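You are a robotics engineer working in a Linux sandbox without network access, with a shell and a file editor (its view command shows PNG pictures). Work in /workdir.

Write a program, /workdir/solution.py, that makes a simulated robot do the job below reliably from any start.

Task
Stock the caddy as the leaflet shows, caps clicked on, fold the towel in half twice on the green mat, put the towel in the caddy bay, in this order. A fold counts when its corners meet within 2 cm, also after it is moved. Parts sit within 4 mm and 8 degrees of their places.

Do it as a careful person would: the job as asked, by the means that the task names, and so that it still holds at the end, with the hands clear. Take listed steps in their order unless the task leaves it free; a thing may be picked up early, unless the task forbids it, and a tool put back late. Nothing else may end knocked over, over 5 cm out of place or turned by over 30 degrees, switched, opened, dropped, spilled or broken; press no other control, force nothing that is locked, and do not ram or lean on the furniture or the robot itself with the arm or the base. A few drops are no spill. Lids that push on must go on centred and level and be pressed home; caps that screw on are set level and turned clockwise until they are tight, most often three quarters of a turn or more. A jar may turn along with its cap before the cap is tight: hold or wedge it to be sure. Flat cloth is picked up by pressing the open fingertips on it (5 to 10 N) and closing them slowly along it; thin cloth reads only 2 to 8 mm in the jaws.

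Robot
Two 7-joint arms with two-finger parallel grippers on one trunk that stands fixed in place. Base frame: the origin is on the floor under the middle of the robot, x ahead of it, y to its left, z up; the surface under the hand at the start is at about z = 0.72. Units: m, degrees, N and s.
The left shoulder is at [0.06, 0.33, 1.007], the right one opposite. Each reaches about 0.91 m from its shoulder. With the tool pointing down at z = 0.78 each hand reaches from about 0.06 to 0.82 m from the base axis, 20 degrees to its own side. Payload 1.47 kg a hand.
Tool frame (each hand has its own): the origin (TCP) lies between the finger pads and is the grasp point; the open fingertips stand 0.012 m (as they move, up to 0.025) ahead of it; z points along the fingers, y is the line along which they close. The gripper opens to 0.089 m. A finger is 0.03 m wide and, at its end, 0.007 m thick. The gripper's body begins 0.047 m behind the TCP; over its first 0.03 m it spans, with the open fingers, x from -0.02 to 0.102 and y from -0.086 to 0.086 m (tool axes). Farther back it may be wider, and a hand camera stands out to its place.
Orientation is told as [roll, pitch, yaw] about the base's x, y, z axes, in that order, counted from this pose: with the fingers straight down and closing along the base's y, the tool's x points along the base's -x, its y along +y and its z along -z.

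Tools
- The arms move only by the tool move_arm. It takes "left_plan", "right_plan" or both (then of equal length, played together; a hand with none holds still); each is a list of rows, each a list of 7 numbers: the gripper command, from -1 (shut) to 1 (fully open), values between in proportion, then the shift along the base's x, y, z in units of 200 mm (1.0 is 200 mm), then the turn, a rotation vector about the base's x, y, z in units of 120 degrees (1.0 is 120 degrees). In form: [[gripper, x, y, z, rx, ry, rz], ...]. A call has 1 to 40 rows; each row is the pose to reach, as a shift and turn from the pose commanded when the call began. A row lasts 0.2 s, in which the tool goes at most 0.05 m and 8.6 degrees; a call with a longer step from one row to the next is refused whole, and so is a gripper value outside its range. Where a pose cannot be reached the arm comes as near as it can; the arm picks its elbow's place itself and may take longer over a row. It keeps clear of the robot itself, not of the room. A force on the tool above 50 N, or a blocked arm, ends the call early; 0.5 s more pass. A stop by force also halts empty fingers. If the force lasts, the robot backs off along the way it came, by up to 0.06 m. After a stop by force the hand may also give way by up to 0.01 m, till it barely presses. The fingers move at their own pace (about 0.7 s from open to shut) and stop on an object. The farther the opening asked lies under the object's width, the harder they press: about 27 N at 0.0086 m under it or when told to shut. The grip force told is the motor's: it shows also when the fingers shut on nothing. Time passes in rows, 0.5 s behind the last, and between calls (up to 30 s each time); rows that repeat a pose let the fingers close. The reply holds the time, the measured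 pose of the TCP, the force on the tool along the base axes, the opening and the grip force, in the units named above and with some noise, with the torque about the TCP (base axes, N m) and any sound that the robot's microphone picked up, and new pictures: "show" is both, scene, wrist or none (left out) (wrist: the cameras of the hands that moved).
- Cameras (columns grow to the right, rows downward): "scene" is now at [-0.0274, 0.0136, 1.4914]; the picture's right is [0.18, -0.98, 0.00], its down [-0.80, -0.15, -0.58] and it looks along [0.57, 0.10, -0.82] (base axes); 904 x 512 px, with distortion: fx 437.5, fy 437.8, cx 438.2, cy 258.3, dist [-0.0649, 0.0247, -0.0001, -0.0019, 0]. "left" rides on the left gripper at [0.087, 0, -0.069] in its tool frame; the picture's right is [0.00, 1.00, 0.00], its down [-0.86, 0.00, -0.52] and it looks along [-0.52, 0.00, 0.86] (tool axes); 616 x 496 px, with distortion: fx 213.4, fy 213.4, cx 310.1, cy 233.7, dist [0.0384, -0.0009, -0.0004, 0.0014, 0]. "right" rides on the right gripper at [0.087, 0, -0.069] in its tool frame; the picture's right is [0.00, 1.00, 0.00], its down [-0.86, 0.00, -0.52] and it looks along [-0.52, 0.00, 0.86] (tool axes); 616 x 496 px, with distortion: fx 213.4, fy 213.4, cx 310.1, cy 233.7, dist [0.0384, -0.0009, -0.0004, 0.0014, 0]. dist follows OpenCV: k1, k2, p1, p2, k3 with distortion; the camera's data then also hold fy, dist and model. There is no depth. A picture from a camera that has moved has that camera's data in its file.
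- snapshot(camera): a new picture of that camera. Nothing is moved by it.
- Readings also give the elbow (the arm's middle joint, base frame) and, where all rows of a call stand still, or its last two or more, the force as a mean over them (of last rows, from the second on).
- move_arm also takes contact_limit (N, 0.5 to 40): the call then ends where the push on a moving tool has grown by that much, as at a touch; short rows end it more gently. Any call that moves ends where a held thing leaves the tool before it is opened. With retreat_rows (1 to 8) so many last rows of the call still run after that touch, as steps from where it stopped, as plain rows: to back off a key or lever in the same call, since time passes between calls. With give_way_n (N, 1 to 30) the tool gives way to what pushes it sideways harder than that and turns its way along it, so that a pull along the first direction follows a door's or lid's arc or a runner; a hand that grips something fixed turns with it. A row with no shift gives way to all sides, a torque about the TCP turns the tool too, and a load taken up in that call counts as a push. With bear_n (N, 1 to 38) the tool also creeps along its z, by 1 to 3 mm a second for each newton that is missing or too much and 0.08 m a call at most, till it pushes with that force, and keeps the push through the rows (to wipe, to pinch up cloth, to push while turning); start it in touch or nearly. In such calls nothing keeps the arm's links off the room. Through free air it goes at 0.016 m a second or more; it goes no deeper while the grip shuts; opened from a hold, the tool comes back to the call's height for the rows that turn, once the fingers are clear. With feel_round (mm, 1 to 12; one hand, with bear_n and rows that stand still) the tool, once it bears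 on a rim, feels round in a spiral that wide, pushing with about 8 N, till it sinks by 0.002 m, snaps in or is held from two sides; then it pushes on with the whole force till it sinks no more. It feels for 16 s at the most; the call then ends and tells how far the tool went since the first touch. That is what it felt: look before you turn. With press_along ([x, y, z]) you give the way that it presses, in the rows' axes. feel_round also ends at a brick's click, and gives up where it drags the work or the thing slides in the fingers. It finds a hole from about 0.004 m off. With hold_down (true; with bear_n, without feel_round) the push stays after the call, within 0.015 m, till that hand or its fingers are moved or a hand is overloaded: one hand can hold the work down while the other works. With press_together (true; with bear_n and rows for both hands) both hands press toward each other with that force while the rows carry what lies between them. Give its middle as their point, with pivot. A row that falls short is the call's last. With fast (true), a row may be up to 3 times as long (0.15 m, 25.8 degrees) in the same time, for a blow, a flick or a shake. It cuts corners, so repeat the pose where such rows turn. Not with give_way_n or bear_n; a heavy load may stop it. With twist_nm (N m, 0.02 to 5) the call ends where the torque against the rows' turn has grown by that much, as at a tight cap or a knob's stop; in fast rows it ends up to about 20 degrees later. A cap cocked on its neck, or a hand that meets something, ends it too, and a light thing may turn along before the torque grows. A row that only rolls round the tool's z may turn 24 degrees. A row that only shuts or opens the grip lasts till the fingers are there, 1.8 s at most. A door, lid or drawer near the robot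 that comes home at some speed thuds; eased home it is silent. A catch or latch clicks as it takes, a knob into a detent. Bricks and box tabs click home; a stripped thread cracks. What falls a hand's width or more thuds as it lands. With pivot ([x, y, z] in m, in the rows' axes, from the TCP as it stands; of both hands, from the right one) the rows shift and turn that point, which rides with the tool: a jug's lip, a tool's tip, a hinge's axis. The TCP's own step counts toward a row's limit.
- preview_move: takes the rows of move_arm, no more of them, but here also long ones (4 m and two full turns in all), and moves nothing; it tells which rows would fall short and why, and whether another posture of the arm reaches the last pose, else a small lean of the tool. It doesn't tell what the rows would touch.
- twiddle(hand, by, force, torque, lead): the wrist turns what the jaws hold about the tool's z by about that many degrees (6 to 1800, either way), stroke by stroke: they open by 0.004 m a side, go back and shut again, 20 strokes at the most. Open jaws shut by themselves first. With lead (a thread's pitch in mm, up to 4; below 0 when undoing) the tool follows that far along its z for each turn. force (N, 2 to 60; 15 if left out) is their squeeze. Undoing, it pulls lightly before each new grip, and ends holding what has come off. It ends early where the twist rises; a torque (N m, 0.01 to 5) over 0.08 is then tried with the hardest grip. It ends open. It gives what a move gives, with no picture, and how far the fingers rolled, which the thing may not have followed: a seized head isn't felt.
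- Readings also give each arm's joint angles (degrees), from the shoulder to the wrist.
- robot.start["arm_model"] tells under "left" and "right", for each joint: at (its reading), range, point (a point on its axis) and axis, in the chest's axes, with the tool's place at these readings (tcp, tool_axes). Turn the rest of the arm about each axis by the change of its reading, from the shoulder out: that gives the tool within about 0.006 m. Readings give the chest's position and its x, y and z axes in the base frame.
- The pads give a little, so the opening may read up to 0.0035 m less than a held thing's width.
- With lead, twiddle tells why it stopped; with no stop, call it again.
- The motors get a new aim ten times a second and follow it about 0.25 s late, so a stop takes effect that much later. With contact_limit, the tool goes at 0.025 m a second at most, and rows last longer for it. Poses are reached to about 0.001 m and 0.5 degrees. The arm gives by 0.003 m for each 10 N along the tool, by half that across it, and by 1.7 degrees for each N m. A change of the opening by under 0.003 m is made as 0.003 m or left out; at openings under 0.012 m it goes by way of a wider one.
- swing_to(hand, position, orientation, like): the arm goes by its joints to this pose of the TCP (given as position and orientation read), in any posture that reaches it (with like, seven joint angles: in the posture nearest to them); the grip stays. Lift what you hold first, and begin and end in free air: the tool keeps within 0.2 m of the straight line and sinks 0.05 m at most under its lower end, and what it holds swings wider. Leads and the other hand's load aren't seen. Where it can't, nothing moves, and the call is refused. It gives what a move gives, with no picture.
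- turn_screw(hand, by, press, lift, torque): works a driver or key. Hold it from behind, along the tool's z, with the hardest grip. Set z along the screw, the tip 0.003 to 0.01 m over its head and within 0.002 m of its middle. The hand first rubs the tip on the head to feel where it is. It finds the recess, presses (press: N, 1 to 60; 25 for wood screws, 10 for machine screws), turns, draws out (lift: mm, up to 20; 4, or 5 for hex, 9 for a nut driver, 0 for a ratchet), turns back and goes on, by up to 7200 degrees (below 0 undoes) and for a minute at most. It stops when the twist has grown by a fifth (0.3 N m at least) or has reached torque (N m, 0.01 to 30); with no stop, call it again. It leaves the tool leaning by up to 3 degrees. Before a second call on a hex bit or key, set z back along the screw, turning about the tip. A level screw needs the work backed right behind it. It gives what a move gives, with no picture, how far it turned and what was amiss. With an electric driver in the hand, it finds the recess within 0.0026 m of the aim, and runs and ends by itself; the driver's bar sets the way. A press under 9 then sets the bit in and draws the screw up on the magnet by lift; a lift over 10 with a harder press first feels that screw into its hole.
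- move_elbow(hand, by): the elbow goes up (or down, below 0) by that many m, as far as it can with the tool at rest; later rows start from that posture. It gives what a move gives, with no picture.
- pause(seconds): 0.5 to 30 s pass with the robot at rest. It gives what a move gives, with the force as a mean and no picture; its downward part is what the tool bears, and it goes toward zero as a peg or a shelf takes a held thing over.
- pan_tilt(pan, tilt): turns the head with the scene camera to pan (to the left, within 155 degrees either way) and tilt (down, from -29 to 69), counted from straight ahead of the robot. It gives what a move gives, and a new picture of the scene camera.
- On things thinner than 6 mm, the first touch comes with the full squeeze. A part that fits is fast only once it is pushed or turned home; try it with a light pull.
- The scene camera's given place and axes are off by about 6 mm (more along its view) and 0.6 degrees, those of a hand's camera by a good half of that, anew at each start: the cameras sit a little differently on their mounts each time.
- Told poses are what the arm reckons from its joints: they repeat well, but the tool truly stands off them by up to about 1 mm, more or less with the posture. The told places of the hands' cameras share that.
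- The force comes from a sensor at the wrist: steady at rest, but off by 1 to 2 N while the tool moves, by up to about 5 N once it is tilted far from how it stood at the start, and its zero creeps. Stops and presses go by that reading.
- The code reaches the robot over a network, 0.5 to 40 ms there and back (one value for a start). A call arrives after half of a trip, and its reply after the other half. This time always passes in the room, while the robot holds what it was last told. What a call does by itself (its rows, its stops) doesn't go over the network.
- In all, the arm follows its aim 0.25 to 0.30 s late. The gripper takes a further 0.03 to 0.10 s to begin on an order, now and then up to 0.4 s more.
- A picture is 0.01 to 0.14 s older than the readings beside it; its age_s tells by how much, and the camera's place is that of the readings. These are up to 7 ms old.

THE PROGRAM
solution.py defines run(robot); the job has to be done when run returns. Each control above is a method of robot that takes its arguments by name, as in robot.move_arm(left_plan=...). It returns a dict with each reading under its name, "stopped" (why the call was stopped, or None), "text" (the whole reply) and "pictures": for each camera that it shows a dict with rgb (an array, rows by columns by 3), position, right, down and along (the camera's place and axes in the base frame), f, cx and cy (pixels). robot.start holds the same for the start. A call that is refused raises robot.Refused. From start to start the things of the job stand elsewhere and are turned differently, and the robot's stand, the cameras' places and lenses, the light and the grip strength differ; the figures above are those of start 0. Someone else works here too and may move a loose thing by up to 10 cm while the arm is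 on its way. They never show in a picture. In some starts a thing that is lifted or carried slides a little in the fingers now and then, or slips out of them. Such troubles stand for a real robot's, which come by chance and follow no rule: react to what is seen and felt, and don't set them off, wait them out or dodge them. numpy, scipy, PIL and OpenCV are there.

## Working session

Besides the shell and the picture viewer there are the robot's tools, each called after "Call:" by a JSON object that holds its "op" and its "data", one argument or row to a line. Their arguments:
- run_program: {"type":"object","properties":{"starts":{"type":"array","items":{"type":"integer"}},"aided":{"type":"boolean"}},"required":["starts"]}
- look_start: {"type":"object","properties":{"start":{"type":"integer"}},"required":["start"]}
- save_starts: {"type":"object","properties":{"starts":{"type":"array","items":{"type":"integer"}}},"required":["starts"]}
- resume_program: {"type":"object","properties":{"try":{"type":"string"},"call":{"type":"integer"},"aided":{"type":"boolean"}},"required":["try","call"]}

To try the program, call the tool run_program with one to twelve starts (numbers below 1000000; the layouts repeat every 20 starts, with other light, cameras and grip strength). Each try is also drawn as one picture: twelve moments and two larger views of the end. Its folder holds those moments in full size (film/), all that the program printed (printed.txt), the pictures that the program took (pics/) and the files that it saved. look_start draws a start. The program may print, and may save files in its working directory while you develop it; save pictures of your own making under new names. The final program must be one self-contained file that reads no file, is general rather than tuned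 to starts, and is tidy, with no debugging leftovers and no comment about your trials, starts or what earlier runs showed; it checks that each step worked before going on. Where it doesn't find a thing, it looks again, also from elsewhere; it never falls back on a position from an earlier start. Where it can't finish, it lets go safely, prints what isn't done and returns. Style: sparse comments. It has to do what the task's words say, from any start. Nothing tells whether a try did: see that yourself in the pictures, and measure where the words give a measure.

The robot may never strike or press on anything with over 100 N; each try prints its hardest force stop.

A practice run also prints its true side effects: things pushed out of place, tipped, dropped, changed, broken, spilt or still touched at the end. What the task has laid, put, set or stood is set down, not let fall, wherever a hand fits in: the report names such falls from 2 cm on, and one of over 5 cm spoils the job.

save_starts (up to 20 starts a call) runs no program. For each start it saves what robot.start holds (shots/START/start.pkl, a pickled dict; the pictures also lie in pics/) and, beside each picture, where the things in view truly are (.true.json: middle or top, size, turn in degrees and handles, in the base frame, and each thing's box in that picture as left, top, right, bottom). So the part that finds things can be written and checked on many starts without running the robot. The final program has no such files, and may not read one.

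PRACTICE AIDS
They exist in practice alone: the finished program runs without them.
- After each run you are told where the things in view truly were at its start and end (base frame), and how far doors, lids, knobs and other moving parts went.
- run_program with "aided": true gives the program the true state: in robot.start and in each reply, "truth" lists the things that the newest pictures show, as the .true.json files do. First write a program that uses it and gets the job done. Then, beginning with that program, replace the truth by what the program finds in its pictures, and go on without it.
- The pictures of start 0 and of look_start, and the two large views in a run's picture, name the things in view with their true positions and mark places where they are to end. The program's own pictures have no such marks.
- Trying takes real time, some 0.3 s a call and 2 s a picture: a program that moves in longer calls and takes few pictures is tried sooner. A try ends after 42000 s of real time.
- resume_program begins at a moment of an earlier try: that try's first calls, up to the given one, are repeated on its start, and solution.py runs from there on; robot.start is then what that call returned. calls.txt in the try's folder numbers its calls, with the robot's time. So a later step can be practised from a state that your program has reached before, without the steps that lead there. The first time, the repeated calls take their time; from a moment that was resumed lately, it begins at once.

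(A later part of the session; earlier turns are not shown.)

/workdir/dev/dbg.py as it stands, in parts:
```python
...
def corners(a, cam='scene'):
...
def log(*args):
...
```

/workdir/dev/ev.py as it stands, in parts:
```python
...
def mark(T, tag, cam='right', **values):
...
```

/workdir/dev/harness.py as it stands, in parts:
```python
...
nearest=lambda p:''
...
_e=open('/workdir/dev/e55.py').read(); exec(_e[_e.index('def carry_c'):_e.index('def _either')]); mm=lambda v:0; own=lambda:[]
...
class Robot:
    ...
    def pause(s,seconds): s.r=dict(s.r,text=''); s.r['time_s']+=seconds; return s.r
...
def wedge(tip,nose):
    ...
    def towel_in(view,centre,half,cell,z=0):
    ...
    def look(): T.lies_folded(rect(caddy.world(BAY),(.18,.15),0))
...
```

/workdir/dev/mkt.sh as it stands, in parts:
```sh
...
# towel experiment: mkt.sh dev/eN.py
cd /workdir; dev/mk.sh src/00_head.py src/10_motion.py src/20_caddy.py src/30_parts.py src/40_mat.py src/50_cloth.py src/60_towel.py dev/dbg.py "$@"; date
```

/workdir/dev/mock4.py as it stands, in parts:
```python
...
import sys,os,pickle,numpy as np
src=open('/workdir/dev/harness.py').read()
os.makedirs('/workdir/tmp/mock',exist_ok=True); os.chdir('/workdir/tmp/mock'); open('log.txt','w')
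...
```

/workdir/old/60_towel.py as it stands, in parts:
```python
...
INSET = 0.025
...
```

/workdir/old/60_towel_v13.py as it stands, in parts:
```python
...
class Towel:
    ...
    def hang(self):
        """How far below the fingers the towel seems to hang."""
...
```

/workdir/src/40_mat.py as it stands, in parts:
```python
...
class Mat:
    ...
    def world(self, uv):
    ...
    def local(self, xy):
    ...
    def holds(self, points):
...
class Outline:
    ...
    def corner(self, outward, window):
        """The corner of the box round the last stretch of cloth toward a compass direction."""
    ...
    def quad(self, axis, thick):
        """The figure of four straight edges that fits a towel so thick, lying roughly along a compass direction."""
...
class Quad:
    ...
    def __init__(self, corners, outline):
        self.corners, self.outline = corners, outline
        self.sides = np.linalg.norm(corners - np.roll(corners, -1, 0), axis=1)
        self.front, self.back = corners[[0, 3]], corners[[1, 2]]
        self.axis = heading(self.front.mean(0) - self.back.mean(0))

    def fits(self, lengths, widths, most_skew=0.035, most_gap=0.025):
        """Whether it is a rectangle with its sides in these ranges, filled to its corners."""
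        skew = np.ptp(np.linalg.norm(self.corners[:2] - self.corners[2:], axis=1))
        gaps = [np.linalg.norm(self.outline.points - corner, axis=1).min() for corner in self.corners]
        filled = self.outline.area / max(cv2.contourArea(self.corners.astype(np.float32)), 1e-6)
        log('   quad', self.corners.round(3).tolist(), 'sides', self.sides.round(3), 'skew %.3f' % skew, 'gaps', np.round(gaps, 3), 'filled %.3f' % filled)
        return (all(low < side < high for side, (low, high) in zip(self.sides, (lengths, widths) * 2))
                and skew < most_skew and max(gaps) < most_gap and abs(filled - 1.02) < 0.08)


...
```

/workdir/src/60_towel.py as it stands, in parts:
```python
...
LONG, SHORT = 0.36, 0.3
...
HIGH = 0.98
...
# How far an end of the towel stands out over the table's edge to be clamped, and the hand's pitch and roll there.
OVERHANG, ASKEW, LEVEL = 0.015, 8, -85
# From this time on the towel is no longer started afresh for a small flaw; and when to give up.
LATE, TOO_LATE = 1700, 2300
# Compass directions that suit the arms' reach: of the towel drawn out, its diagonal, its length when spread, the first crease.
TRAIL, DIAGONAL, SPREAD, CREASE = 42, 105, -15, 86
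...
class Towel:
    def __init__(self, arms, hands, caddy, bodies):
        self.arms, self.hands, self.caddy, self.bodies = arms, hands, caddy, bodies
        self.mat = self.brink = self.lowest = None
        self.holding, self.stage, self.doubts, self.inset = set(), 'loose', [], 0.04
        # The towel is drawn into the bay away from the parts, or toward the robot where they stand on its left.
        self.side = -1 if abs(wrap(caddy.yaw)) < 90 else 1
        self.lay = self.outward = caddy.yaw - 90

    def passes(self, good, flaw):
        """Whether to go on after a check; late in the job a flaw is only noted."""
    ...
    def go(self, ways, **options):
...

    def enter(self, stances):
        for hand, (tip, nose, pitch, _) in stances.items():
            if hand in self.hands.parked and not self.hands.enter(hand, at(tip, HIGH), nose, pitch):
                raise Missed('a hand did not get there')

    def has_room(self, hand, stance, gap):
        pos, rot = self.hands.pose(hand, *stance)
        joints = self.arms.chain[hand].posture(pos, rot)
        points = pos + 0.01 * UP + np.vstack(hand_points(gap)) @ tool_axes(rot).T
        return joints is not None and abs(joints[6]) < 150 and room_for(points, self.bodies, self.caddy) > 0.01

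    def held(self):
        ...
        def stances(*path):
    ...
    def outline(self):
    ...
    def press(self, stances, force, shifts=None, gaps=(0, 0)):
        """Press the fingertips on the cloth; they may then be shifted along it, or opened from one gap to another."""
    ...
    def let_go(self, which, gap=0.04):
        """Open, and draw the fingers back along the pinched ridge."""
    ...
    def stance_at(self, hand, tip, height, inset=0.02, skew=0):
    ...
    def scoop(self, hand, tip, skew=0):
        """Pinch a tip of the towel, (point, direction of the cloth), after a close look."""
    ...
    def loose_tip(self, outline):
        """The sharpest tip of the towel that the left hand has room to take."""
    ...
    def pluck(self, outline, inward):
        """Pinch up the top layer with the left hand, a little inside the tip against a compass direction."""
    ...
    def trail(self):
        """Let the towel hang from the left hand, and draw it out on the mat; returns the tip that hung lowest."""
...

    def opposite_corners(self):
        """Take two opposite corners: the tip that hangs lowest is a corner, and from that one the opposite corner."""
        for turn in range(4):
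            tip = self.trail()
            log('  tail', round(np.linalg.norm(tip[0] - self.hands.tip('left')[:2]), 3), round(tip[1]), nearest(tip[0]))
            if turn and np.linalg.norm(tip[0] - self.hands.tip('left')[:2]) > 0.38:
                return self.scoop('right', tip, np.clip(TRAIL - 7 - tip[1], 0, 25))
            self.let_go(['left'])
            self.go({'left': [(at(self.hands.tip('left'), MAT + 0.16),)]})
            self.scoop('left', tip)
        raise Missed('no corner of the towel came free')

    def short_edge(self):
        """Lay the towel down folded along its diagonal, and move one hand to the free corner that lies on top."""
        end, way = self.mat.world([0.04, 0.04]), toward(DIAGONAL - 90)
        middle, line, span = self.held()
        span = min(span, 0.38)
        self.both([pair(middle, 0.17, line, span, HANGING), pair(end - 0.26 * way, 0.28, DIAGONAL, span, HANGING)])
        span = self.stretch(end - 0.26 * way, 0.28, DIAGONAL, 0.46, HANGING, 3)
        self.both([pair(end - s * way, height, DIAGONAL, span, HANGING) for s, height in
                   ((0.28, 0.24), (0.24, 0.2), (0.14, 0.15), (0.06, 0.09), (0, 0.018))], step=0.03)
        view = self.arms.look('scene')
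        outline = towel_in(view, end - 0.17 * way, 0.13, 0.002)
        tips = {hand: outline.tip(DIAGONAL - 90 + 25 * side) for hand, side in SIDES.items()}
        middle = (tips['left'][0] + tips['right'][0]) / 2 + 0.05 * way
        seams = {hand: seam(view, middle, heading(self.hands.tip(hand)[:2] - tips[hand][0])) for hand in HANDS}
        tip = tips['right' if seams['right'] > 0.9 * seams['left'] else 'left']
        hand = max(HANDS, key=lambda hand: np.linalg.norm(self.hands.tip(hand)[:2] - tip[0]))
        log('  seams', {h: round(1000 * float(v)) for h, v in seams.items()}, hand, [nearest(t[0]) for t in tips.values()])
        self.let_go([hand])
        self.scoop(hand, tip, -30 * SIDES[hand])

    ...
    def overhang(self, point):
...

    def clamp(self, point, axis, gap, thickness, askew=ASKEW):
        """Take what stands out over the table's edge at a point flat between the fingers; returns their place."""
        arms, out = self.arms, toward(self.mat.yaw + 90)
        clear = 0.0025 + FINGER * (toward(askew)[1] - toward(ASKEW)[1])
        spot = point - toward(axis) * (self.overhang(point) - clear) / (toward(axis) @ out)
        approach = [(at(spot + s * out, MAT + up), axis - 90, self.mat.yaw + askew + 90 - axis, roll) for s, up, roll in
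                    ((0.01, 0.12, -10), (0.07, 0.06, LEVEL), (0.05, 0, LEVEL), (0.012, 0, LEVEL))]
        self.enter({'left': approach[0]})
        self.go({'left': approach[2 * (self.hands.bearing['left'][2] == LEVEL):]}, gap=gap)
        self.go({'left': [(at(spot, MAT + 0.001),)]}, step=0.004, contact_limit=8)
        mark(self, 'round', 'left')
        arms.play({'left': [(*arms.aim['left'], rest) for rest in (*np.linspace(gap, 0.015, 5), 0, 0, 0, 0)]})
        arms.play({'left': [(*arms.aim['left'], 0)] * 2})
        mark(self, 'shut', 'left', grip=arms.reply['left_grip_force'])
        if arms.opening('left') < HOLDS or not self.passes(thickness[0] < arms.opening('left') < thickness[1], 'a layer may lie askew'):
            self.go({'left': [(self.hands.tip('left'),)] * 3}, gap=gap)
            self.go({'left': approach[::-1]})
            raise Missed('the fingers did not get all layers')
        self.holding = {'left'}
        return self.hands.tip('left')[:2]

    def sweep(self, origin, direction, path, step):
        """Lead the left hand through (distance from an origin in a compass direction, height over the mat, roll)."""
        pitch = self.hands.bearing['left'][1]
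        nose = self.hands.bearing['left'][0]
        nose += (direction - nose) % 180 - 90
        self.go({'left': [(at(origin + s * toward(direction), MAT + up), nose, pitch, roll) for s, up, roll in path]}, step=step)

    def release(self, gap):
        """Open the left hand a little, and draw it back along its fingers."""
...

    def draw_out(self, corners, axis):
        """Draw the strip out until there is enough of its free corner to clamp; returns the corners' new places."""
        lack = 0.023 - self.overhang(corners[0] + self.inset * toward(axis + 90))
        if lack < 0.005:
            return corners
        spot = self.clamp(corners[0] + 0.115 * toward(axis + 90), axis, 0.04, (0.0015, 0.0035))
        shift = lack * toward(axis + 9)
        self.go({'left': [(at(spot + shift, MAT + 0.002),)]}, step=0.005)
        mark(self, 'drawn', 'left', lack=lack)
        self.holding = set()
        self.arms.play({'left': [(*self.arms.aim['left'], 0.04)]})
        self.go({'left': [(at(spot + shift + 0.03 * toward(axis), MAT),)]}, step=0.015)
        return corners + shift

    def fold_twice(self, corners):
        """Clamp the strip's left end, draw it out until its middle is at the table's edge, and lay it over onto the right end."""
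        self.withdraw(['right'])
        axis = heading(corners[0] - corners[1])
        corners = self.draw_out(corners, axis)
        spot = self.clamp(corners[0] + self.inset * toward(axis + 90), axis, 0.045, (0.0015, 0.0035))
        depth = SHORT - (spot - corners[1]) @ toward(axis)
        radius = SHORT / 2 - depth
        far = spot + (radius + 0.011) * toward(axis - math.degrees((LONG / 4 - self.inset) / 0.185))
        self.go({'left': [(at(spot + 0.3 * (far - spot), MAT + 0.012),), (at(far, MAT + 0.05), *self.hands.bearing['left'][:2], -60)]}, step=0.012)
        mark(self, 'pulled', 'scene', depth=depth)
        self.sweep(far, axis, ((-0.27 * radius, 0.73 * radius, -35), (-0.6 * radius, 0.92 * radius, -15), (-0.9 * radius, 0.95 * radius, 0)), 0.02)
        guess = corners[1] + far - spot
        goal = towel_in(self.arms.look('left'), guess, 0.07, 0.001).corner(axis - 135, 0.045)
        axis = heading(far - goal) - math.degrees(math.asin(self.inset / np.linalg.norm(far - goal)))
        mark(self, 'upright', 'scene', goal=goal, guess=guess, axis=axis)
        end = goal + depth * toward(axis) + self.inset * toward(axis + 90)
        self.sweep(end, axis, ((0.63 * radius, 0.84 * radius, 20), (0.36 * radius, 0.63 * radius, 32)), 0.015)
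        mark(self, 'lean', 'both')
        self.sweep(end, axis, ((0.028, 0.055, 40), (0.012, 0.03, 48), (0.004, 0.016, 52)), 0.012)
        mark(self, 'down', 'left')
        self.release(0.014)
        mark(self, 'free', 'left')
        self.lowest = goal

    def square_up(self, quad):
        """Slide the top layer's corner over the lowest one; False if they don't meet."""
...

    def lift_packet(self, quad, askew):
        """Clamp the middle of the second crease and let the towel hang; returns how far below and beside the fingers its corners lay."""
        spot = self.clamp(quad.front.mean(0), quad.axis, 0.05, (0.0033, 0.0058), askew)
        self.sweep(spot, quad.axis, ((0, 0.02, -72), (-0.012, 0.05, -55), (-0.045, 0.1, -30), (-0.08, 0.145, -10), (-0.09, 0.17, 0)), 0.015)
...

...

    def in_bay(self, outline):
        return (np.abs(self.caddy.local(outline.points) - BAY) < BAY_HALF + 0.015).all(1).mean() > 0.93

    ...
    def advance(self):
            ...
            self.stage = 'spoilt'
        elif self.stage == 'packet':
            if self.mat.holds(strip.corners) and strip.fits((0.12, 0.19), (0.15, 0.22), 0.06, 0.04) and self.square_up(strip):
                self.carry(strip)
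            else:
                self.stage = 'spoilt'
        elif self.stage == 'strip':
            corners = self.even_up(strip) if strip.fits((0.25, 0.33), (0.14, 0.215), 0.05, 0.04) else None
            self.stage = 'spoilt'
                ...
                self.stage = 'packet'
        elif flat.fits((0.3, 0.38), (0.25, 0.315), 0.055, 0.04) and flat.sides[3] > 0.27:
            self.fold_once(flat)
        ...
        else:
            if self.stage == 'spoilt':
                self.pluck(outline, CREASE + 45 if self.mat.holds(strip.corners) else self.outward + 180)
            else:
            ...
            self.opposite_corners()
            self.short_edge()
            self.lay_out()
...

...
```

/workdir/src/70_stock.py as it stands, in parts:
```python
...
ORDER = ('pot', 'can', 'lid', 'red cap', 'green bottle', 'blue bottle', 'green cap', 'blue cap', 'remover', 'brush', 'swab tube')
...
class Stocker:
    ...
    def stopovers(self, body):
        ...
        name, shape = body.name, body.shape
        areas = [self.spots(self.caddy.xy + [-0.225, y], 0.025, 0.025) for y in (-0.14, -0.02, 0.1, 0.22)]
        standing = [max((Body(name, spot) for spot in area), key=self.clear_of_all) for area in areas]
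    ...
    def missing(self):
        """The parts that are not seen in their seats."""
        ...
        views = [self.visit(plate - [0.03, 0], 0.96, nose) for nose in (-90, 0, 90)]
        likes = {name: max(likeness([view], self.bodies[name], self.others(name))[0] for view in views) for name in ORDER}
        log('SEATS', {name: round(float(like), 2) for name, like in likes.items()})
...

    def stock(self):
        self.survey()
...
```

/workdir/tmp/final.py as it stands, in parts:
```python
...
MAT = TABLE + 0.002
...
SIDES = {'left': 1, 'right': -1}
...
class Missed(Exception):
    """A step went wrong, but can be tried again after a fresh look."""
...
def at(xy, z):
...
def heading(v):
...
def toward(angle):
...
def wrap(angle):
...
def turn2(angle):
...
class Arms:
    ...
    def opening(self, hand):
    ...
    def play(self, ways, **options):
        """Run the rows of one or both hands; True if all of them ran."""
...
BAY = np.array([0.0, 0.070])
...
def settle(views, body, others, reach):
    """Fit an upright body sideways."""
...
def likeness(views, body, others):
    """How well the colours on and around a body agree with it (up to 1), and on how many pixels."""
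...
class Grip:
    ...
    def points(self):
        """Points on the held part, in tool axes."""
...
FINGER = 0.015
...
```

```bash
cd /workdir; grep -n "def settle" -A22 src/30_parts.py; grep -n "def likeness" -A16 src/30_parts.py; grep -n "def ground" -A8 src/20_caddy.py; cat dev/harness.py; cat dev/ev.py; cat dev/e50.py; cat dev/common.py
```

```text
198:def settle(views, body, others, reach):
199-    """Fit an upright body sideways."""
200-    quality = 0.0
201-    for half, step in ((reach, 0.001), (0.0012, 0.0002)):
202-        body, quality = edge_fit(views, body, others, level_grid((0, 0), half, step, 0).reshape(-1, 3))
203-    return body, quality
204-
205-
206-def body_distance(points, body):
207-    local = points - body.foot
208-    height = local @ body.axis
209-    out = np.sqrt(np.maximum((local ** 2).sum(-1) - height ** 2, 0))
210-    levels = np.unique(np.r_[body.shape.z, (body.shape.z[1:] + body.shape.z[:-1]) / 2])
211-    radii = body.shape.radius_at(levels - 1e-6)
212-    steps = [(z, r) for z, r in zip(levels, radii) if r > radii[levels > z].max(initial=0)]
213-    return np.min([np.hypot(np.maximum(out - r, 0), np.maximum(np.maximum(height - z, -height), 0)) for z, r in steps], 0)
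214-
215-
216-def apart(body, other):
217-    return body_distance(np.linspace(body.foot, body.point(body.shape.height), 9), other).min() - body.shape.radius
218-
219-
220-def likeness(views, body, others):
220:def likeness(views, body, others):
221-    """How well the colours on and around a body agree with it (up to 1), and on how many pixels."""
222-    total = weight = pixels = 0
223-    for view in views:
224-        if (body.foot - view.pos) @ view.axes[2] < 0.03:
225-            continue
226-        labels = silhouette(view, body, others)
227-        own = ((labels > 0) & (labels < 100)).astype(np.uint8)
228-        rim = cv2.dilate(own, np.ones((7, 7), np.uint8)) & ~cv2.dilate(own, np.ones((3, 3), np.uint8)) & (labels == 0)
229-        inner, outer = (np.argwhere(mask) for mask in (own & (labels != 1 + COLOURS.index('metal')), rim))
230-        inner, outer = (tuple(p[in_sight(view, p[:, ::-1])].T) for p in (inner, outer))
231-        if len(inner[0]) < 25 or len(outer[0]) < 10:
232-            continue
233-        colours = labels[inner].astype(int) - 1
234-        main = max(set(body.shape.colours) - {COLOURS.index('metal')}, key=lambda c: (colours == c).sum())
235-        size = math.sqrt(len(colours))
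236-        total += size * (view.maps[(*inner, colours)].mean() - 0.8 * view.maps[outer][:, main].mean())
31:    def ground(self, xy):
32-        """The height of what a thing at these places rests on."""
33-        uv = self.local(xy)
34-        sunk = (np.abs(uv - BAY) < BAY_HALF).all(-1)
35-        around = np.where(xy[..., 1] > self.xy[1] + 0.21, MAT, TABLE)
36-        return np.where((np.abs(uv) > CADDY_HALF).any(-1), around, np.where(sunk, CADDY_FLOOR, CADDY_TOP))
37-
38-
39-def lifted(xy, z):
# kinematic clearances of the towel steps in all layouts: harness.py [NAME=value ...] [layouts]
import sys; sys.path.insert(0,'/workdir/dev')
exec(open('/workdir/dev/lib.py').read())
from scipy.spatial import cKDTree
top_corner=lambda v,c,o,k: c-0.012*toward(o+30)
for n in 'log corners spread_of folded brief rec mark'.split(): globals()[n]=lambda *a,**k: None
nearest=lambda p:''
import time
_e=open('/workdir/dev/e55.py').read(); exec(_e[_e.index('def carry_c'):_e.index('def _either')]); mm=lambda v:0; own=lambda:[]
args=[a for a in sys.argv[1:] if '=' not in a]
for a in sys.argv[1:]:
    if '=' in a: exec(a)
L=pickle.load(open('/workdir/tmp/layouts.pkl','rb'))
S=pickle.load(open('/workdir/shots/0/start.pkl','rb'))
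class Robot:
    class Refused(Exception): pass
    def __init__(s): s.start=S; s.r=dict(S,stopped=None,time_s=0); s.rows=[]; s.taut=None
    def state(s): return {h:(np.array(s.r[h+'_position']),Rot.from_euler('xyz',s.r[h+'_orientation'],degrees=True),s.r[h+'_opening']) for h in HANDS}
    def pause(s,seconds): s.r=dict(s.r,text=''); s.r['time_s']+=seconds; return s.r
    def snapshot(s,camera): return {'pictures':{camera:S['pictures'][camera]}}
    def swing_to(s,hand,position,orientation,like=None):
        s.r=dict(s.r,text=''); s.r[hand+'_position']=position; s.r[hand+'_orientation']=orientation; s.rows.append(s.state()); s.r['time_s']+=3; return s.r
    def move_arm(s,**kw):
        s0=s.state(); n=max(len(kw.get(h+'_plan',[])) for h in HANDS); s.r=dict(s.r,text='',stopped=None); s.r['time_s']+=0.5+0.2*n
        for h in HANDS:
            if h+'_plan' in kw:
                P=np.array(kw[h+'_plan']); assert 1<=len(P)<=40 and np.abs(P[:,0]).max()<=1
                Q=np.vstack([np.zeros(7),P]); assert np.linalg.norm(np.diff(Q[:,1:4],axis=0),axis=1).max()<=0.25001
                R=Rot.from_rotvec(np.radians(Q[:,4:]*120)); assert np.degrees((R[1:]*R[:-1].inv()).magnitude()).max()<=8.6
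        for i in range(n):
            for h in HANDS:
                if h+'_plan' in kw:
                    p=np.array(kw[h+'_plan'][i])
                    s.r[h+'_position']=(s0[h][0]+p[1:4]*0.2).tolist()
                    s.r[h+'_orientation']=(Rot.from_rotvec(np.radians(p[4:]*120))*s0[h][1]).as_euler('xyz',degrees=True).tolist()
                    s.r[h+'_opening']=max(0.003,(p[0]+1)/2*0.089)
            if i%2==0 or i==n-1: s.rows.append(s.state())
            if 'contact_limit' in kw and 'left_plan' in kw and 'right_plan' in kw and s.taut:
                st=s.state(); tips=[st[h][0]-st[h][1].apply(UP)*TIP for h in HANDS]
                if np.linalg.norm(tips[0]-tips[1])>s.taut[0]: s.taut.pop(0); s.r['stopped']='x'; break
        return s.r
def rect(c,size,yaw):
    g=level_grid((0,0),np.array(size)/2,0.002,0)[...,:2].reshape(-1,2)
    return Outline(np.array(c)+g@turn2(yaw).T,0.002,np.array([0,0,.77]))
def wedge(tip,nose):
    return rect(tip+0.05*2**.5*toward(nose),(.1,.1),nose+45)
WHERE={}
def judge(A,rows,bodies,caddy):
    WHERE.clear()
    worst=dict(table=1,hand=1,arm=1,part=1,caddy=1,j7=0,j4=180,ik=0,j6=0,tiltl=0,tiltr=0)
    for st in rows:
        sk,cl={},{}
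        for h,(pos,rot,gap) in st.items():
            j=A.chain[h].posture(pos,rot,0,bent=10)
            lo=pos+np.vstack(hand_points(gap)[1:])@tool_axes(rot).T; lo=lo[m.local(lo[:,:2])[:,1]<.2085]
            if len(lo) and lo[:,2].min()-MAT<worst['table']: worst['table']=lo[:,2].min()-MAT; WHERE['table']=h[0]+str(((pos-at(m.xy,MAT))*100).round().astype(int).tolist())
            cl[h]=pos+np.vstack(hand_points(gap))@tool_axes(rot).T
            worst['tilt'+h[0]]=max(worst['tilt'+h[0]],math.degrees(np.linalg.norm(split(rot)[0])))
            if j is None: worst['ik']+=1; WHERE['ik']=h[0]+str(((pos-at(m.xy,MAT))*100).round().astype(int).tolist()); continue
            p=A.chain[h].forward(np.radians(j))[2]; pts=[p[0],p[3],p[4],p[6],pos+rot.apply(UP)*0.12]
            sk[h]=np.vstack([np.linspace(a,b,10) for a,b in zip(pts,pts[1:])])
            worst['j7']=max(worst['j7'],abs(j[6])); worst['j4']=min(worst['j4'],j[3]); worst['j6']=max(worst['j6'],abs(j[5]-40))
            full=cl[h]; tip=pos-rot.apply(UP)*TIP-at(m.xy,MAT); tag=h[0]+str((tip*100).round().astype(int).tolist()).replace(' ','')
            v=min(*(body_distance(full,b).min() for b in bodies),*(body_distance(sk[h][:31],b).min()-0.06 for b in bodies))
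            if v<worst['part']: worst['part']=v; WHERE['part']=tag
            uv=caddy.local(full[:,:2]); outside=np.linalg.norm(np.maximum(np.abs(uv)-CADDY_HALF,0),axis=-1); inside=np.clip((BAY_HALF-np.abs(uv-BAY)).min(-1),0,1)
            v=np.hypot(outside+inside,np.maximum(full[:,2]-CADDY_TOP,0)).min()
            if v<worst['caddy']: worst['caddy']=v; WHERE['caddy']=tag
        v=cKDTree(cl['left']).query(cl['right'])[0].min()
        if v<worst['hand']: worst['hand']=v; WHERE['hand']=tag
        if len(sk)==2: worst['arm']=min(worst['arm'],cKDTree(sk['left']).query(sk['right'])[0].min())
    return worst
def show(k,name,w,t):
    print(f"{k:2d} {name:7s} t{t:3.0f}",' '.join(f"{n} {v*1000:4.0f}" for n,v in w.items() if n in('table','hand','arm','part','caddy')),' '.join(f"{n} {v:3.0f}" for n,v in w.items() if n not in('table','hand','arm','part','caddy')),*(f'{n}@{v}' for n,v in WHERE.items() if n=='ik' or w[n]<0.03))
STEPS=globals().get('STEPS','open,once,align,twice,carry').split(',')
for k in [int(a) for a in args] or (0,2,6,9,10,14,17):
    r=Robot(); A=Arms(r); H=Hands(A); caddy=Caddy(*L[k]['caddy'])
    s=Stocker.__new__(Stocker); s.caddy,s.bodies=caddy,{}
    for n in ORDER: s.bodies[n]=s.seat(n)
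    bodies=list(s.bodies.values())
    T=Towel(A,H,caddy,bodies); m=T.mat=Mat(*L[k]['mat'],0,.46,.40); T.unmoved=lambda o:None
    for h in HANDS: H.park(h)
    def eased(hand,pos,rot):
        p,q=Hands.eased(H,hand,pos,rot)
        if 'left' in T.holding and hand=='left': EASE.append((round(math.degrees((q*rot.inv()).magnitude())),((pos-at(m.xy,MAT))*100).round().astype(int).tolist()))
        return p,q
    H.eased=eased
    T.half,T.short,T.force,T.top,T.low=.1795,.052,5,[0,1],[2,3]
    def towel_in(view,centre,half,cell,z=0):
        if half==0.045: return wedge(centre,LAST)
        if half==0.07:
            o=rect(centre,(.05,.05),0); o.corner=lambda outward,w:centre; return o
        if half==0.04: return rect(FLAT,(.36,.3),SPREAD)
        return QUEUE.pop(0)()
    def scoop(hand,tip,skew=0):
        globals()['LAST']=tip[1]; Towel.scoop(T,hand,tip,skew)
    T.scoop=scoop
    def apex():
        c=(H.tip('right')[:2]+H.tip('left')[:2])/2+.21*toward(DIAGONAL+90)
        return Outline(np.vstack([wedge(c+s*.04*toward(DIAGONAL),DIAGONAL-90-5*s).points for s in (-1,1)]),.002,np.array([0,0,.77]))
    tail=lambda:wedge(m.world([-.225,-.2])+.1*toward(42),42)
    def whole(hand,outline,inwards):
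        sc=[0.05*(hand=='left'),0.05*(hand=='right')]
        globals()['seam']=lambda *a: sc.pop(0)
        T.scoop('left',T.loose_tip(outline)); T.opposite_corners(); T.short_edge(); T.lay_out()
    FLAT=m.world([-.165,.045])+.15*toward(SPREAD)
    T.brink=.2085+.004; sc=m.world([-.115,T.brink+OVERHANG-.15])
    packet=rect(sc+.075*toward(CREASE),(.15,.18),CREASE)
    def carry(f):
        q=packet.quad(CREASE,0); T.lowest=q.corners[2]; T.square_up(q)
        o0=A.opening; A.opening=lambda h: max(o0(h),.004); (carry_c if globals().get('C') else Towel.carry)(T,q); A.opening=o0
    def look(): T.lies_folded(rect(caddy.world(BAY),(.18,.15),0))
    def al(): T.even_up(rect(sc,(.3,.18),CREASE).quad(CREASE,0))
    def out(outline,inwards):
        T.pluck(outline,inwards); print('   ',np.round(H.bearing['left'])); T.trail(); T.let_go(['left'])
    for name,taut,queue,f in (('open',[.43,.25],[tail]*3+[apex],lambda:whole('right',rect(m.world([-.03,0.03]),(.2,.2),30),range(-120,121,15))),
        ('openl',[.43,.25],[tail]*3+[apex],lambda:whole('left',packet,[CREASE-225])),
        ('bay',[],[tail],lambda:out(rect(caddy.world(BAY),(.15,.18),0),T.outward+180)),
        ('once',[.26],[],lambda:T.fold_once(rect(FLAT,(.36,.3),SPREAD).quad(SPREAD,0))),
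        ('twice',[],[],lambda:T.fold_twice(rect(sc,(.3,.18),CREASE).quad(CREASE,0).corners[[3,2]])),
        ('align',[],[],al),('look',[],[],look),('feel',[],[],lambda:(T.feel_edge(),setattr(T,'brink',.2125))),('carry',[],[],lambda:carry(0))):
        if name not in STEPS: continue
        EASE=[(0,0)]; r.rows=[]; r.taut=taut; QUEUE=queue; t0=r.r['time_s']
        try: f(); T.withdraw()
        except Missed as e: print('MISSED',e); T.holding=set(); T.withdraw()
        show(k,name,judge(A,r.rows,bodies,caddy),r.r['time_s']-t0)
        if name in ('twice','carry'): print('      ease',max(EASE,key=lambda e:e[0]),EASE[-1])

EVENTS = []
mm = lambda v: (1000 * np.array(v)).round().astype(int).tolist()
def plies(c):
    return c[[TRUE['low'][1], TRUE['top'][1], TRUE['top'][0], TRUE['low'][0]]]
def rec(tag, **values):
    EVENTS.append(dict(tag=tag, t=TRUE.get('now'), c=own(), towel=TRUE.get('towel'), shot=len(SHOTS) - 1, order=(TRUE.get('low'), TRUE.get('top')), **values))
    pickle.dump(EVENTS, open('events.pkl', 'wb'))
    c = own()
    if c is None: return
    if tag == 'fold1':
        q = values['quad']; TRUE['top'], TRUE['low'] = ([int(np.linalg.norm(c[:, :2] - p, axis=1).argmin()) for p in q[k]] for k in ([0, 3], [1, 2]))
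    if tag == 'even':
        log('   EVEN', TRUE['now'], 'seen', mm(values['shorts']), mm(values['aside']), 'true', mm((c[TRUE['low']] - c[TRUE['top']])[:, :2] @ turn2(values['axis'] - 90)), 'z', mm(c[TRUE['top'] + TRUE['low'], 2] - MAT))
    if tag in ('square', 'bay'):
        p = plies(c); A = turn2(values['axis']); f = lambda q: mm((q - p[0, :2]) @ A)
        log('  ', tag.upper(), TRUE['now'], 'plies', f(p[1:, :2]), 'z', mm(p[:, 2] - MAT), 'max', mm(spatial.distance.pdist(p).max()), 'seen top', f(values['top']), 'corner', f(values['corner']), 'lowest', f(values['lowest']) if 'lowest' in values else '')
def mark(T, tag, cam='right', **values):
    a = T.arms
    for one in (('left', 'scene') if cam == 'both' else [cam] if cam else []): a.look(one)
    rec(tag, o=[a.opening(h) for h in HANDS], tips=[T.hands.tip(h) for h in HANDS], bearing=T.hands.bearing['left'], mat=(T.mat.xy, T.mat.yaw, T.brink), **values)
    c = own()
    if c is None: return
    p = plies(c); A = turn2(T.hands.bearing['left'][0] + 90); tip = T.hands.tip('left')
    if tag in ('round', 'shut', 'drawn', 'pulled', 'upright', 'lean'):
        log('  M', tag, a.reply['time_s'], 'o', a.opening('left'), 'from tip', mm(np.c_[(p[:, :2] - tip[:2]) @ A, p[:, 2] - tip[2]])[1:], 'K1 in', mm(T.brink - T.mat.local(p[0, :2])[1]),
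            'goal err', mm((values['goal'] - p[0, :2]) @ A) if 'goal' in values else '', {k: round(float(v), 3) for k, v in values.items() if k in ('depth', 'grip', 'axis', 'lack')})
    else:
        log('  M', tag, a.reply['time_s'], 'max', mm(spatial.distance.pdist(c).max()), 'plies', mm((p[1:, :2] - p[0, :2]) @ A), 'z', mm(p[:, 2] - MAT), 'K1-tip', mm(np.r_[(p[0, :2] - tip[:2]) @ A, p[0, 2] - tip[2]]), a.opening('left'))

UNTIL = 760
_opp = Towel.opposite_corners
def _opposite(self):
    if self.arms.reply['time_s'] > UNTIL: raise Failed('time')
    return _opp(self)
Towel.opposite_corners = _opposite
_adv2 = Towel.advance
def _advance2(self):
    if self.arms.reply['time_s'] > UNTIL + 480: raise Failed('time')
    return _adv2(self)
Towel.advance = _advance2

def run(robot):
    a = Arms(robot); H = Hands(a)
    H.park('left')
    S = Stocker(a, H)
    try:
        S.stock()
    except Failed as e:
        print('FAILED', e); log('FAILED', e)
    except Exception:
        log(traceback.format_exc()); print('CRASH in stock')
    log('STOCKED', a.reply['time_s'])
    a.move('right', at(a.aim['right'][0], 1.0), gap=FULL)
    H.park('right')
    try:
        Towel(a, H, S.caddy, list(S.bodies.values())).stow()
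        log('DONE')
    except Failed as e:
        log('FAILED', e)
    except Exception:
        log(traceback.format_exc()); print('CRASH in towel')
    a.look('scene'); log('END', a.reply['time_s']); folded(2)

import traceback, os
_advance = Towel.advance
STATES = []
def _adv(self):
    STATES.append(dict(t=self.arms.reply['time_s'], mat=[*self.mat.xy, self.mat.yaw, *(2 * self.mat.half)], caddy=[*self.caddy.xy, self.caddy.yaw],
                       fix={k: v.tolist() for k, v in self.arms.fix.items()}, stage=self.stage))
    pickle.dump(STATES, open('states.pkl', 'wb'))
    return _advance(self)
Towel.advance = _adv
def coin(n=2): return os.urandom(1)[0] % n
def towel_only(robot):
    a = Arms(robot); H = Hands(a)
    H.park('left')
    S = Stocker(a, H)
    S.survey()
    T = truth(robot.start); bodies = []
    for n, t in T.items():
        if n in NAMES: bodies.append(Body(NAMES[n], at(t['centre'], TABLE)))
    log('STOCKED', a.reply['time_s'])
    a.move('right', at(a.aim['right'][0], 1.0), gap=FULL)
    H.park('right')
    try:
        Towel(a, H, S.caddy, bodies).stow()
    except Failed as e:
        log('FAILED', e)
    except Exception:
        log(traceback.format_exc()); print('CRASH in towel')
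    a.look('scene'); log('END', a.reply['time_s']); folded(2)
```

```bash
cd /workdir; cp src/60_towel.py old/60_towel_v16.py; python3 - <<'E'
import re
p='src/60_towel.py'; s=open(p).read()
def rep(a,b,n=1):
    global s
    assert s.count(a)==n,(a,s.count(a)); s=s.replace(a,b)
def between(a,b,new):
    global s
    i=s.index(a); j=s.index(b,i); s=s[:i]+new+s[j:]
rep("""        self.holding, self.stage, self.doubts, self.inset = set(), 'loose', [], 0.04
        # The towel is drawn into the bay away from the parts, or toward the robot where they stand on its left.
        self.side = -1 if abs(wrap(caddy.yaw)) < 90 else 1
        self.lay = self.outward = caddy.yaw - 90
""","""        self.holding, self.stage, self.doubts = set(), 'loose', []
        # The towel is drawn into the bay from the left, or from the front where the parts stand on the bay's left.
        self.from_front = abs(wrap(caddy.yaw)) > 90
        self.lay = wrap(caddy.yaw + (180 if self.from_front else -90))
        self.outward = self.lay + 135
""")
between("    def enter(self, stances):","    def has_room","""    def enter(self, stances):
        \"\"\"Bring the parked hands high over their stances, from their own side if the other arm is in the way.\"\"\"
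        hands = self.hands
        for hand, (tip, nose, pitch, _) in stances.items():
            for aside in (0, 0.12, 0.24):
                if hand in hands.parked and hands.enter(hand, at(tip, HIGH) + [0, aside * SIDES[hand], 0], nose, pitch) and aside:
                    hands.go({hand: [(at(tip, HIGH) + [0, 0.1 * SIDES[hand], 0],)]})
            if hand in hands.parked:
                raise Missed('a hand did not get there')

""")
between("    def opposite_corners(self):","    def short_edge","""    def rake(self, tip):
        \"\"\"Draw the upper layers back from a tip of the towel; returns the tip that stays.\"\"\"
        point, inward = tip
        self.press({'left': self.stance_at('left', tip, 0, 0.03)}, 4, {'left': 0.07 * toward(inward)}, (0.015, 0.015))
        self.go({'left': [self.stance_at('left', tip, 0.12, 0)]}, gap=0.06)
        return towel_in(self.arms.look('left'), point + 0.02 * toward(inward), 0.1, 0.001).tip(inward)

    def opposite_corners(self, doubled):
        \"\"\"Take two opposite corners: the tip that hangs lowest is a corner, and from that one the opposite corner.\"\"\"
        for turn in range(6):
            tip = self.trail()
            length = np.linalg.norm(tip[0] - self.hands.tip('left')[:2])
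            log('  tail', round(length, 3), round(tip[1]), nearest(tip[0]))
            if turn and length > 0.38:
                return self.scoop('right', tip, np.clip(TRAIL - 7 - tip[1], 0, 25))
            self.let_go(['left'])
            self.go({'left': [(at(self.hands.tip('left'), MAT + 0.16),)]})
            self.scoop('left', self.rake(tip) if doubled and length < 0.37 else tip)
            doubled = length < 0.37
        raise Missed('no corner of the towel came free')

""")
between("    def clamp(","    def sweep(","""    def clamp(self, points, axis, gap, thickness, askew=ASKEW):
        \"\"\"Take what stands out over the table's edge flat between the fingers, at the first point that gives all layers.\"\"\"
        arms, out = self.arms, toward(self.mat.yaw + 90)
        clear = 0.0025 + FINGER * (toward(askew)[1] - toward(ASKEW)[1])
        for point in points:
            spot = point - toward(axis) * (self.overhang(point) - clear) / (toward(axis) @ out)
            approach = [(at(spot + s * out, MAT + up), axis - 90, self.mat.yaw + askew + 90 - axis, roll) for s, up, roll in
                        ((0.01, 0.12, -10), (0.07, 0.06, LEVEL), (0.05, 0, LEVEL), (0.012, 0, LEVEL))]
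            self.enter({'left': approach[0]})
            self.go({'left': approach[2 * (self.hands.bearing['left'][2] == LEVEL):]}, gap=gap)
            self.go({'left': [(at(spot, MAT + 0.001),)]}, step=0.004, contact_limit=8)
            mark(self, 'round', 'left')
            arms.play({'left': [(*arms.aim['left'], rest) for rest in (*np.linspace(gap, 0.015, 5), 0, 0, 0, 0)]})
            arms.play({'left': [(*arms.aim['left'], 0)] * 4})
            mark(self, 'shut', 'left', grip=arms.reply['left_grip_force'])
            good = thickness[0] < arms.opening('left') < thickness[1]
            if good or point is points[-1] and arms.opening('left') > thickness[0]:
                self.holding = {'left'}
                return self.hands.tip('left')[:2]
            self.go({'left': [(self.hands.tip('left'),)] * 3}, gap=gap)
            self.go({'left': approach[2:3]}, step=0.015)
        self.go({'left': approach[1::-1]})
        raise Missed('the fingers did not get all layers')

""")
between("    def draw_out(","        self.go({'left': [(at(spot + shift, MAT + 0.002)","""    def draw_out(self, corners, axis):
        \"\"\"Draw the strip out until there is enough of its free corner to clamp; returns the corners' new places.\"\"\"
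        lack = 0.025 - self.overhang(corners[0] + INSET * toward(axis + 90))
        if lack < 0.005:
            return corners
        spot = self.clamp([corners[0] + s * toward(axis + 90) for s in (0.115, 0.135)], axis, 0.04, (0.0015, 0.0036))
        shift = lack * toward(axis + 9)
""")
rep("        return corners + shift\n","        return corners + 0.85 * shift\n")
between("        spot = self.clamp(corners[0] + self.inset","        self.sweep(end, axis, ((0.63","""        spot = self.clamp([corners[0] + s * toward(axis + 90) for s in (INSET, INSET + 0.012)], axis, 0.045, (0.0015, 0.0036))
        length, inset = (spot - corners[1]) @ turn2(axis)
        depth, radius = SHORT - length, length - SHORT / 2
        far = spot + (radius + 0.018) * toward(axis - math.degrees((LONG / 4 - inset) / 0.185))
        goal, lack = corners[1] + far - spot, 0
        self.go({'left': [(at(spot + 0.3 * (far - spot), MAT + 0.012),)]}, step=0.012)
        for _ in range(2):
            far, guess = far + lack * toward(axis), goal + lack * toward(axis)
            self.go({'left': [(at(far, MAT + 0.05), *self.hands.bearing['left'][:2], -60)]}, step=0.012)
            mark(self, 'pulled', 'scene', depth=depth)
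            self.sweep(far, axis, ((-0.27 * radius, 0.73 * radius, -35), (-0.6 * radius, 0.92 * radius, -15), (-0.9 * radius, 0.95 * radius, 0)), 0.02)
            goal = towel_in(self.arms.look('left'), guess, 0.07, 0.001).corner(axis - 135, 0.045)
            axis = heading(far - goal) - math.degrees(math.asin(inset / np.linalg.norm(far - goal)))
            lack = 0.027 - self.overhang(goal + turn2(axis) @ [SHORT / 2, LONG / 4])
            mark(self, 'upright', 'scene', goal=goal, guess=guess, axis=axis, lack=lack)
            if lack < 0.006:
                break
        end = goal + depth * toward(axis) + inset * toward(axis + 90)
""")
between("    def lift_packet(","    def in_bay","""    def lift_packet(self, quad):
        \"\"\"Clamp the middle of the second crease, and let the towel hang.\"\"\"
        spot = self.clamp([quad.front.mean(0) + s * toward(quad.axis - 90) for s in (0.005, 0.025, -0.015)],
                          quad.axis, 0.05, (0.003, 0.0072), 16)
        self.sweep(spot, quad.axis, ((0, 0.02, -72), (-0.012, 0.05, -55), (-0.045, 0.1, -30), (-0.08, 0.14, -10), (-0.09, 0.17, 0)), 0.015)
        mark(self, 'hanging', 'scene')

    def carry(self):
        \"\"\"Smooth the hanging towel out on the mat, draw it over the bay's wall, and lay it down.\"\"\"
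        bay, right = self.caddy.world(BAY), self.lay - 90 * self.from_front
        start = bay + (self.mat.local(bay)[1] - 0.13) * toward(right)
        self.sweep(start, right, ((0, 0.17, 0), (0.01, 0.14, 5)), 0.025)
        self.sweep(start, right, ((0.04, 0.11, 15), (0.1, 0.055, 35), (0.135, 0.025, 45), (0.18, 0.025, 45)), 0.015)
        self.arms.reply = self.arms.robot.pause(seconds=1)
        mark(self, 'flat', 'scene')
        if self.from_front:
            self.sweep(start, right, ((0.2, 0.11, 15), (0.17, 0.18, 0)), 0.015)
            front = bay - 0.27 * toward(self.lay)
            self.go({'left': [(at(front - 0.25 * toward(right), MAT + 0.18), self.lay + NOSE / 2 - 0.0), (at(front, MAT + 0.18), self.lay + NOSE)]}, step=0.025)
            self.sweep(bay, self.lay, ((-0.26, 0.14, 0), (-0.23, 0.11, 0), (-0.14, 0.085, 0), (0.03, 0.075, 0)), 0.015)
        else:
            self.sweep(bay, self.lay, ((-0.2, 0.07, 30), (-0.13, 0.085, 20), (-0.04, 0.08, 10), (0.036, 0.075, -5)), 0.015)
        mark(self, 'overbay', 'scene')
        self.sweep(bay, self.lay, ((0.048, 0.05, -8), (0.052, 0.022, -8)), 0.012)
        mark(self, 'laid', 'left')
        self.release(0.014)
        mark(self, 'released', 'left')

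""")
rep("OVERHANG, ASKEW, LEVEL = 0.015, 8, -85\n","OVERHANG, ASKEW, LEVEL = 0.015, 8, -85\nINSET = 0.037\nNOSE = -90\n")
between("        elif self.stage == 'packet':","        elif self.stage == 'strip':","""        elif self.stage == 'packet':
            self.stage = 'spoilt'
            if strip.fits((0.12, 0.19), (0.15, 0.22), 0.06, 0.04) and self.overhang(strip.front.mean(0)) > 0 and self.square_up(strip):
                self.lift_packet(strip)
                self.stage = 'packet'
                self.carry()
""")
rep("0.055, 0.04) and flat.sides[3] > 0.27:","0.055, 0.04) and self.passes(\n                flat.sides[3] > 0.28 and flat.gaps[[0, 3]].max() < 0.02, 'a corner may be tucked under'):")
between("            if self.stage == 'spoilt':","            self.short_edge()","""            doubled = self.stage == 'spoilt'
            if doubled:
                self.pluck(outline, CREASE + 45 if self.mat.holds(strip.corners) else self.outward + 180)
            else:
                self.scoop('left', self.loose_tip(outline))
            self.stage, self.doubts = 'loose', []
            self.opposite_corners(doubled)
""")
open(p,'w').write(s)

p='src/40_mat.py'; s=open(p).read()
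rep("        self.axis = heading(self.front.mean(0) - self.back.mean(0))\n","        self.axis = heading(self.front.mean(0) - self.back.mean(0))\n        self.gaps = np.array([np.linalg.norm(outline.points - corner, axis=1).min() for corner in corners])\n")
rep("        gaps = [np.linalg.norm(self.outline.points - corner, axis=1).min() for corner in self.corners]\n","")
rep("np.round(gaps, 3)","self.gaps.round(3)"); rep("max(gaps) < most_gap","self.gaps.max() < most_gap")
open(p,'w').write(s)

p='src/70_stock.py'; s=open(p).read()
rep("for y in (-0.14, -0.02, 0.1, 0.22)]","for y in (-0.15, -0.04, 0.05, 0.13)]")
between("        likes = {name: max(","    def stock","""        missing = []
        # The pot is all but hidden under its lid, and the brush shows little more than its bristles.
        for name in ORDER[1:]:
            body, others, least = self.bodies[name], self.others(name), 0.1 if name == 'brush' else 0.3
            if not any(likeness([view], pose, others)[0] > least for reach in (0, 0.012)
                       for pose in [settle(views, body, others, reach)[0] if reach else body] for view in views):
                missing.append(name)
        log('SEATS', missing)
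        return missing

""")
open(p,'w').write(s)
E
grep -n "def holds" -A4 src/40_mat.py; python3 - <<'E'
p='/workdir/dev/harness.py'; s=open(p).read()
s=s.replace("_e=open('/workdir/dev/e55.py').read(); exec(_e[_e.index('def carry_c'):_e.index('def _either')]); mm=lambda v:0; own=lambda:[]\n","")
s=s.replace("(carry_c if globals().get('C') else Towel.carry)(T,q)","T.lift_packet(q); T.carry()").replace("T.opposite_corners()","T.opposite_corners(False)")
s=s.replace("        if half==0.04: return","        if half==0.1: return wedge(centre,42)\n        if half==0.04: return")
s=s.replace("('align',[],[],al),","('align',[],[],al),('rake',[],[],lambda:(T.enter({'left':(at(m.xy,1),0,0,0)}),T.rake((m.world([-.05,-.05]),42)))),")
open(p,'w').write(s)
E
cd dev; python3 harness.py "STEPS='twice,carry,look,rake'" 0 2 6 9 10 14 17; python3 harness.py "STEPS='carry,look'" NOSE=90 9
```

```text
15:    def holds(self, points):
16-        return (np.abs(self.local(np.mean(points, 0))) < self.half).all()
17-
18-
19-def channels(view):
 0 twice   t 44 table   11 hand  674 arm  523 part  310 caddy  148 j7  70 j4  36 ik   0 j6  89 tiltl  85 tiltr   0 table@l[-3, 9, 3]
      ease (19, [-1, 39, 6]) (0, [-3, 10, 5])
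 0 rake    t 16 table   36 hand  664 arm  523 part  321 caddy  126 j7 108 j4 105 ik   0 j6  40 tiltl  25 tiltr   0
 0 look    t  9 table   80 hand  572 arm  523 part   77 caddy   61 j7  70 j4  55 ik   0 j6  41 tiltl   4 tiltr   0
 0 carry   t 39 table   29 hand  473 arm  523 part   28 caddy   29 j7  73 j4  47 ik   0 j6  82 tiltl  85 tiltr   0 table@l[8, -2, 4] part@l[8,-37,2] caddy@l[8,-37,2]
      ease (0, 0) (0, [7, -37, 7])
 2 twice   t 44 table   11 hand  577 arm  523 part  341 caddy  175 j7  73 j4  49 ik   0 j6  71 tiltl  85 tiltr   0 table@l[-3, 9, 3]
      ease (1, [-1, 39, 6]) (0, [-3, 10, 5])
 2 rake    t 16 table   36 hand  566 arm  523 part  353 caddy  156 j7 111 j4 104 ik   0 j6  40 tiltl  25 tiltr   0
 2 look    t  9 table   75 hand  469 arm  523 part   82 caddy   62 j7  82 j4  58 ik   0 j6  40 tiltl  18 tiltr   0
 2 carry   t 39 table   29 hand  365 arm  487 part   28 caddy   29 j7  76 j4  61 ik   0 j6  68 tiltl  85 tiltr   0 table@l[6, -2, 4] part@l[8,-40,2] caddy@l[8,-40,2]
      ease (0, 0) (0, [8, -40, 7])
 6 twice   t 44 table   11 hand  519 arm  523 part  325 caddy  163 j7  69 j4  52 ik   0 j6  64 tiltl  85 tiltr   0 table@l[-3, 9, 3]
      ease (2, [-1, 39, 6]) (0, [-3, 10, 5])
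 6 rake    t 16 table   36 hand  503 arm  523 part  337 caddy  143 j7 100 j4  67 ik   0 j6  41 tiltl  25 tiltr   0
 6 look    t  9 table   56 hand  453 arm  523 part  104 caddy   41 j7  85 j4  45 ik   0 j6  40 tiltl  44 tiltr   0
 6 carry   t 39 table   29 hand  360 arm  493 part   41 caddy   32 j7  71 j4  31 ik   0 j6  60 tiltl  85 tiltr   0 table@l[4, -2, 4]
      ease (25, [6, -38, 5]) (23, [6, -38, 7])
 9 twice   t 44 table   11 hand  587 arm  523 part  159 caddy  175 j7  72 j4  49 ik   0 j6  72 tiltl  85 tiltr   0 table@l[-3, 9, 3]
      ease (3, [-1, 39, 6]) (0, [-3, 10, 5])
 9 rake    t 16 table   36 hand  576 arm  523 part  155 caddy  157 j7 111 j4 104 ik   0 j6  40 tiltl  25 tiltr   0
 9 look    t 10 table   76 hand  315 arm  523 part  480 caddy  381 j7  43 j4 130 ik  10 j6  40 tiltl  25 tiltr   0 ik@l[3, -48, 28]
 9 carry   t 47 table   29 hand  188 arm  337 part  -41 caddy   42 j7  76 j4  45 ik   0 j6  69 tiltl  85 tiltr   0 table@l[8, -2, 4] part@l[12,-50,2]
      ease (28, [12, -49, 5]) (26, [12, -49, 7])
10 twice   t 44 table   11 hand  657 arm  523 part  328 caddy  163 j7  60 j4  43 ik   0 j6  77 tiltl  85 tiltr   0 table@l[-3, 9, 3]
      ease (24, [-1, 39, 6]) (0, [-3, 10, 5])
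10 rake    t 16 table   36 hand  642 arm  523 part  339 caddy  140 j7  94 j4  77 ik   0 j6  40 tiltl  25 tiltr   0
10 look    t  9 table   66 hand  569 arm  523 part   96 caddy   59 j7  72 j4  55 ik   0 j6  40 tiltl  30 tiltr   0
10 carry   t 39 table   29 hand  484 arm  523 part   28 caddy   29 j7  66 j4  45 ik   0 j6  75 tiltl  85 tiltr   0 table@l[8, -2, 4] part@l[9,-39,2] caddy@l[9,-39,2]
      ease (4, [9, -36, 10]) (4, [9, -38, 7])
14 twice   t 44 table   11 hand  512 arm  523 part  382 caddy  204 j7  73 j4  60 ik   0 j6  63 tiltl  85 tiltr   0 table@l[-3, 9, 3]
      ease (0, 0) (0, [-3, 10, 5])
14 rake    t 16 table   36 hand  497 arm  523 part  396 caddy  197 j7 105 j4  82 ik   0 j6  40 tiltl  25 tiltr   0
14 look    t  9 table   55 hand  402 arm  505 part  106 caddy   37 j7  88 j4  43 ik   0 j6  40 tiltl  45 tiltr   0
14 carry   t 40 table   28 hand  311 arm  451 part   49 caddy   38 j7  75 j4  30 ik   3 j6  60 tiltl  85 tiltr   0 table@l[7, -43, 4] ik@l[7, -43, 4]
      ease (28, [7, -44, 5]) (26, [7, -44, 7])
17 twice   t 44 table   11 hand  434 arm  493 part  328 caddy  165 j7  82 j4  91 ik   0 j6  56 tiltl  85 tiltr   0 table@l[-3, 9, 3]
      ease (0, 0) (0, [-3, 10, 5])
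17 rake    t 16 table   36 hand  421 arm  495 part  339 caddy  143 j7 113 j4  92 ik   0 j6  40 tiltl  25 tiltr   0
17 look    t  9 table   63 hand  369 arm  488 part  108 caddy   52 j7  88 j4  52 ik   0 j6  40 tiltl  35 tiltr   0
17 carry   t 39 table   29 hand  274 arm  413 part   38 caddy   31 j7  83 j4  44 ik   0 j6  55 tiltl  85 tiltr   0 table@l[7, -2, 4]
      ease (17, [8, -38, 5]) (16, [8, -38, 7])
 9 look    t 10 table   76 hand  315 arm  523 part  480 caddy  381 j7  43 j4 130 ik  10 j6  40 tiltl  25 tiltr   0 ik@l[3, -48, 28]
 9 carry   t 47 table   29 hand  132 arm  274 part  -13 caddy   38 j7 154 j4  46 ik   0 j6  69 tiltl  85 tiltr   0 table@l[8, -2, 4] part@l[12,-50,2]
      ease (43, [10, -51, 10]) (41, [11, -51, 7])
```

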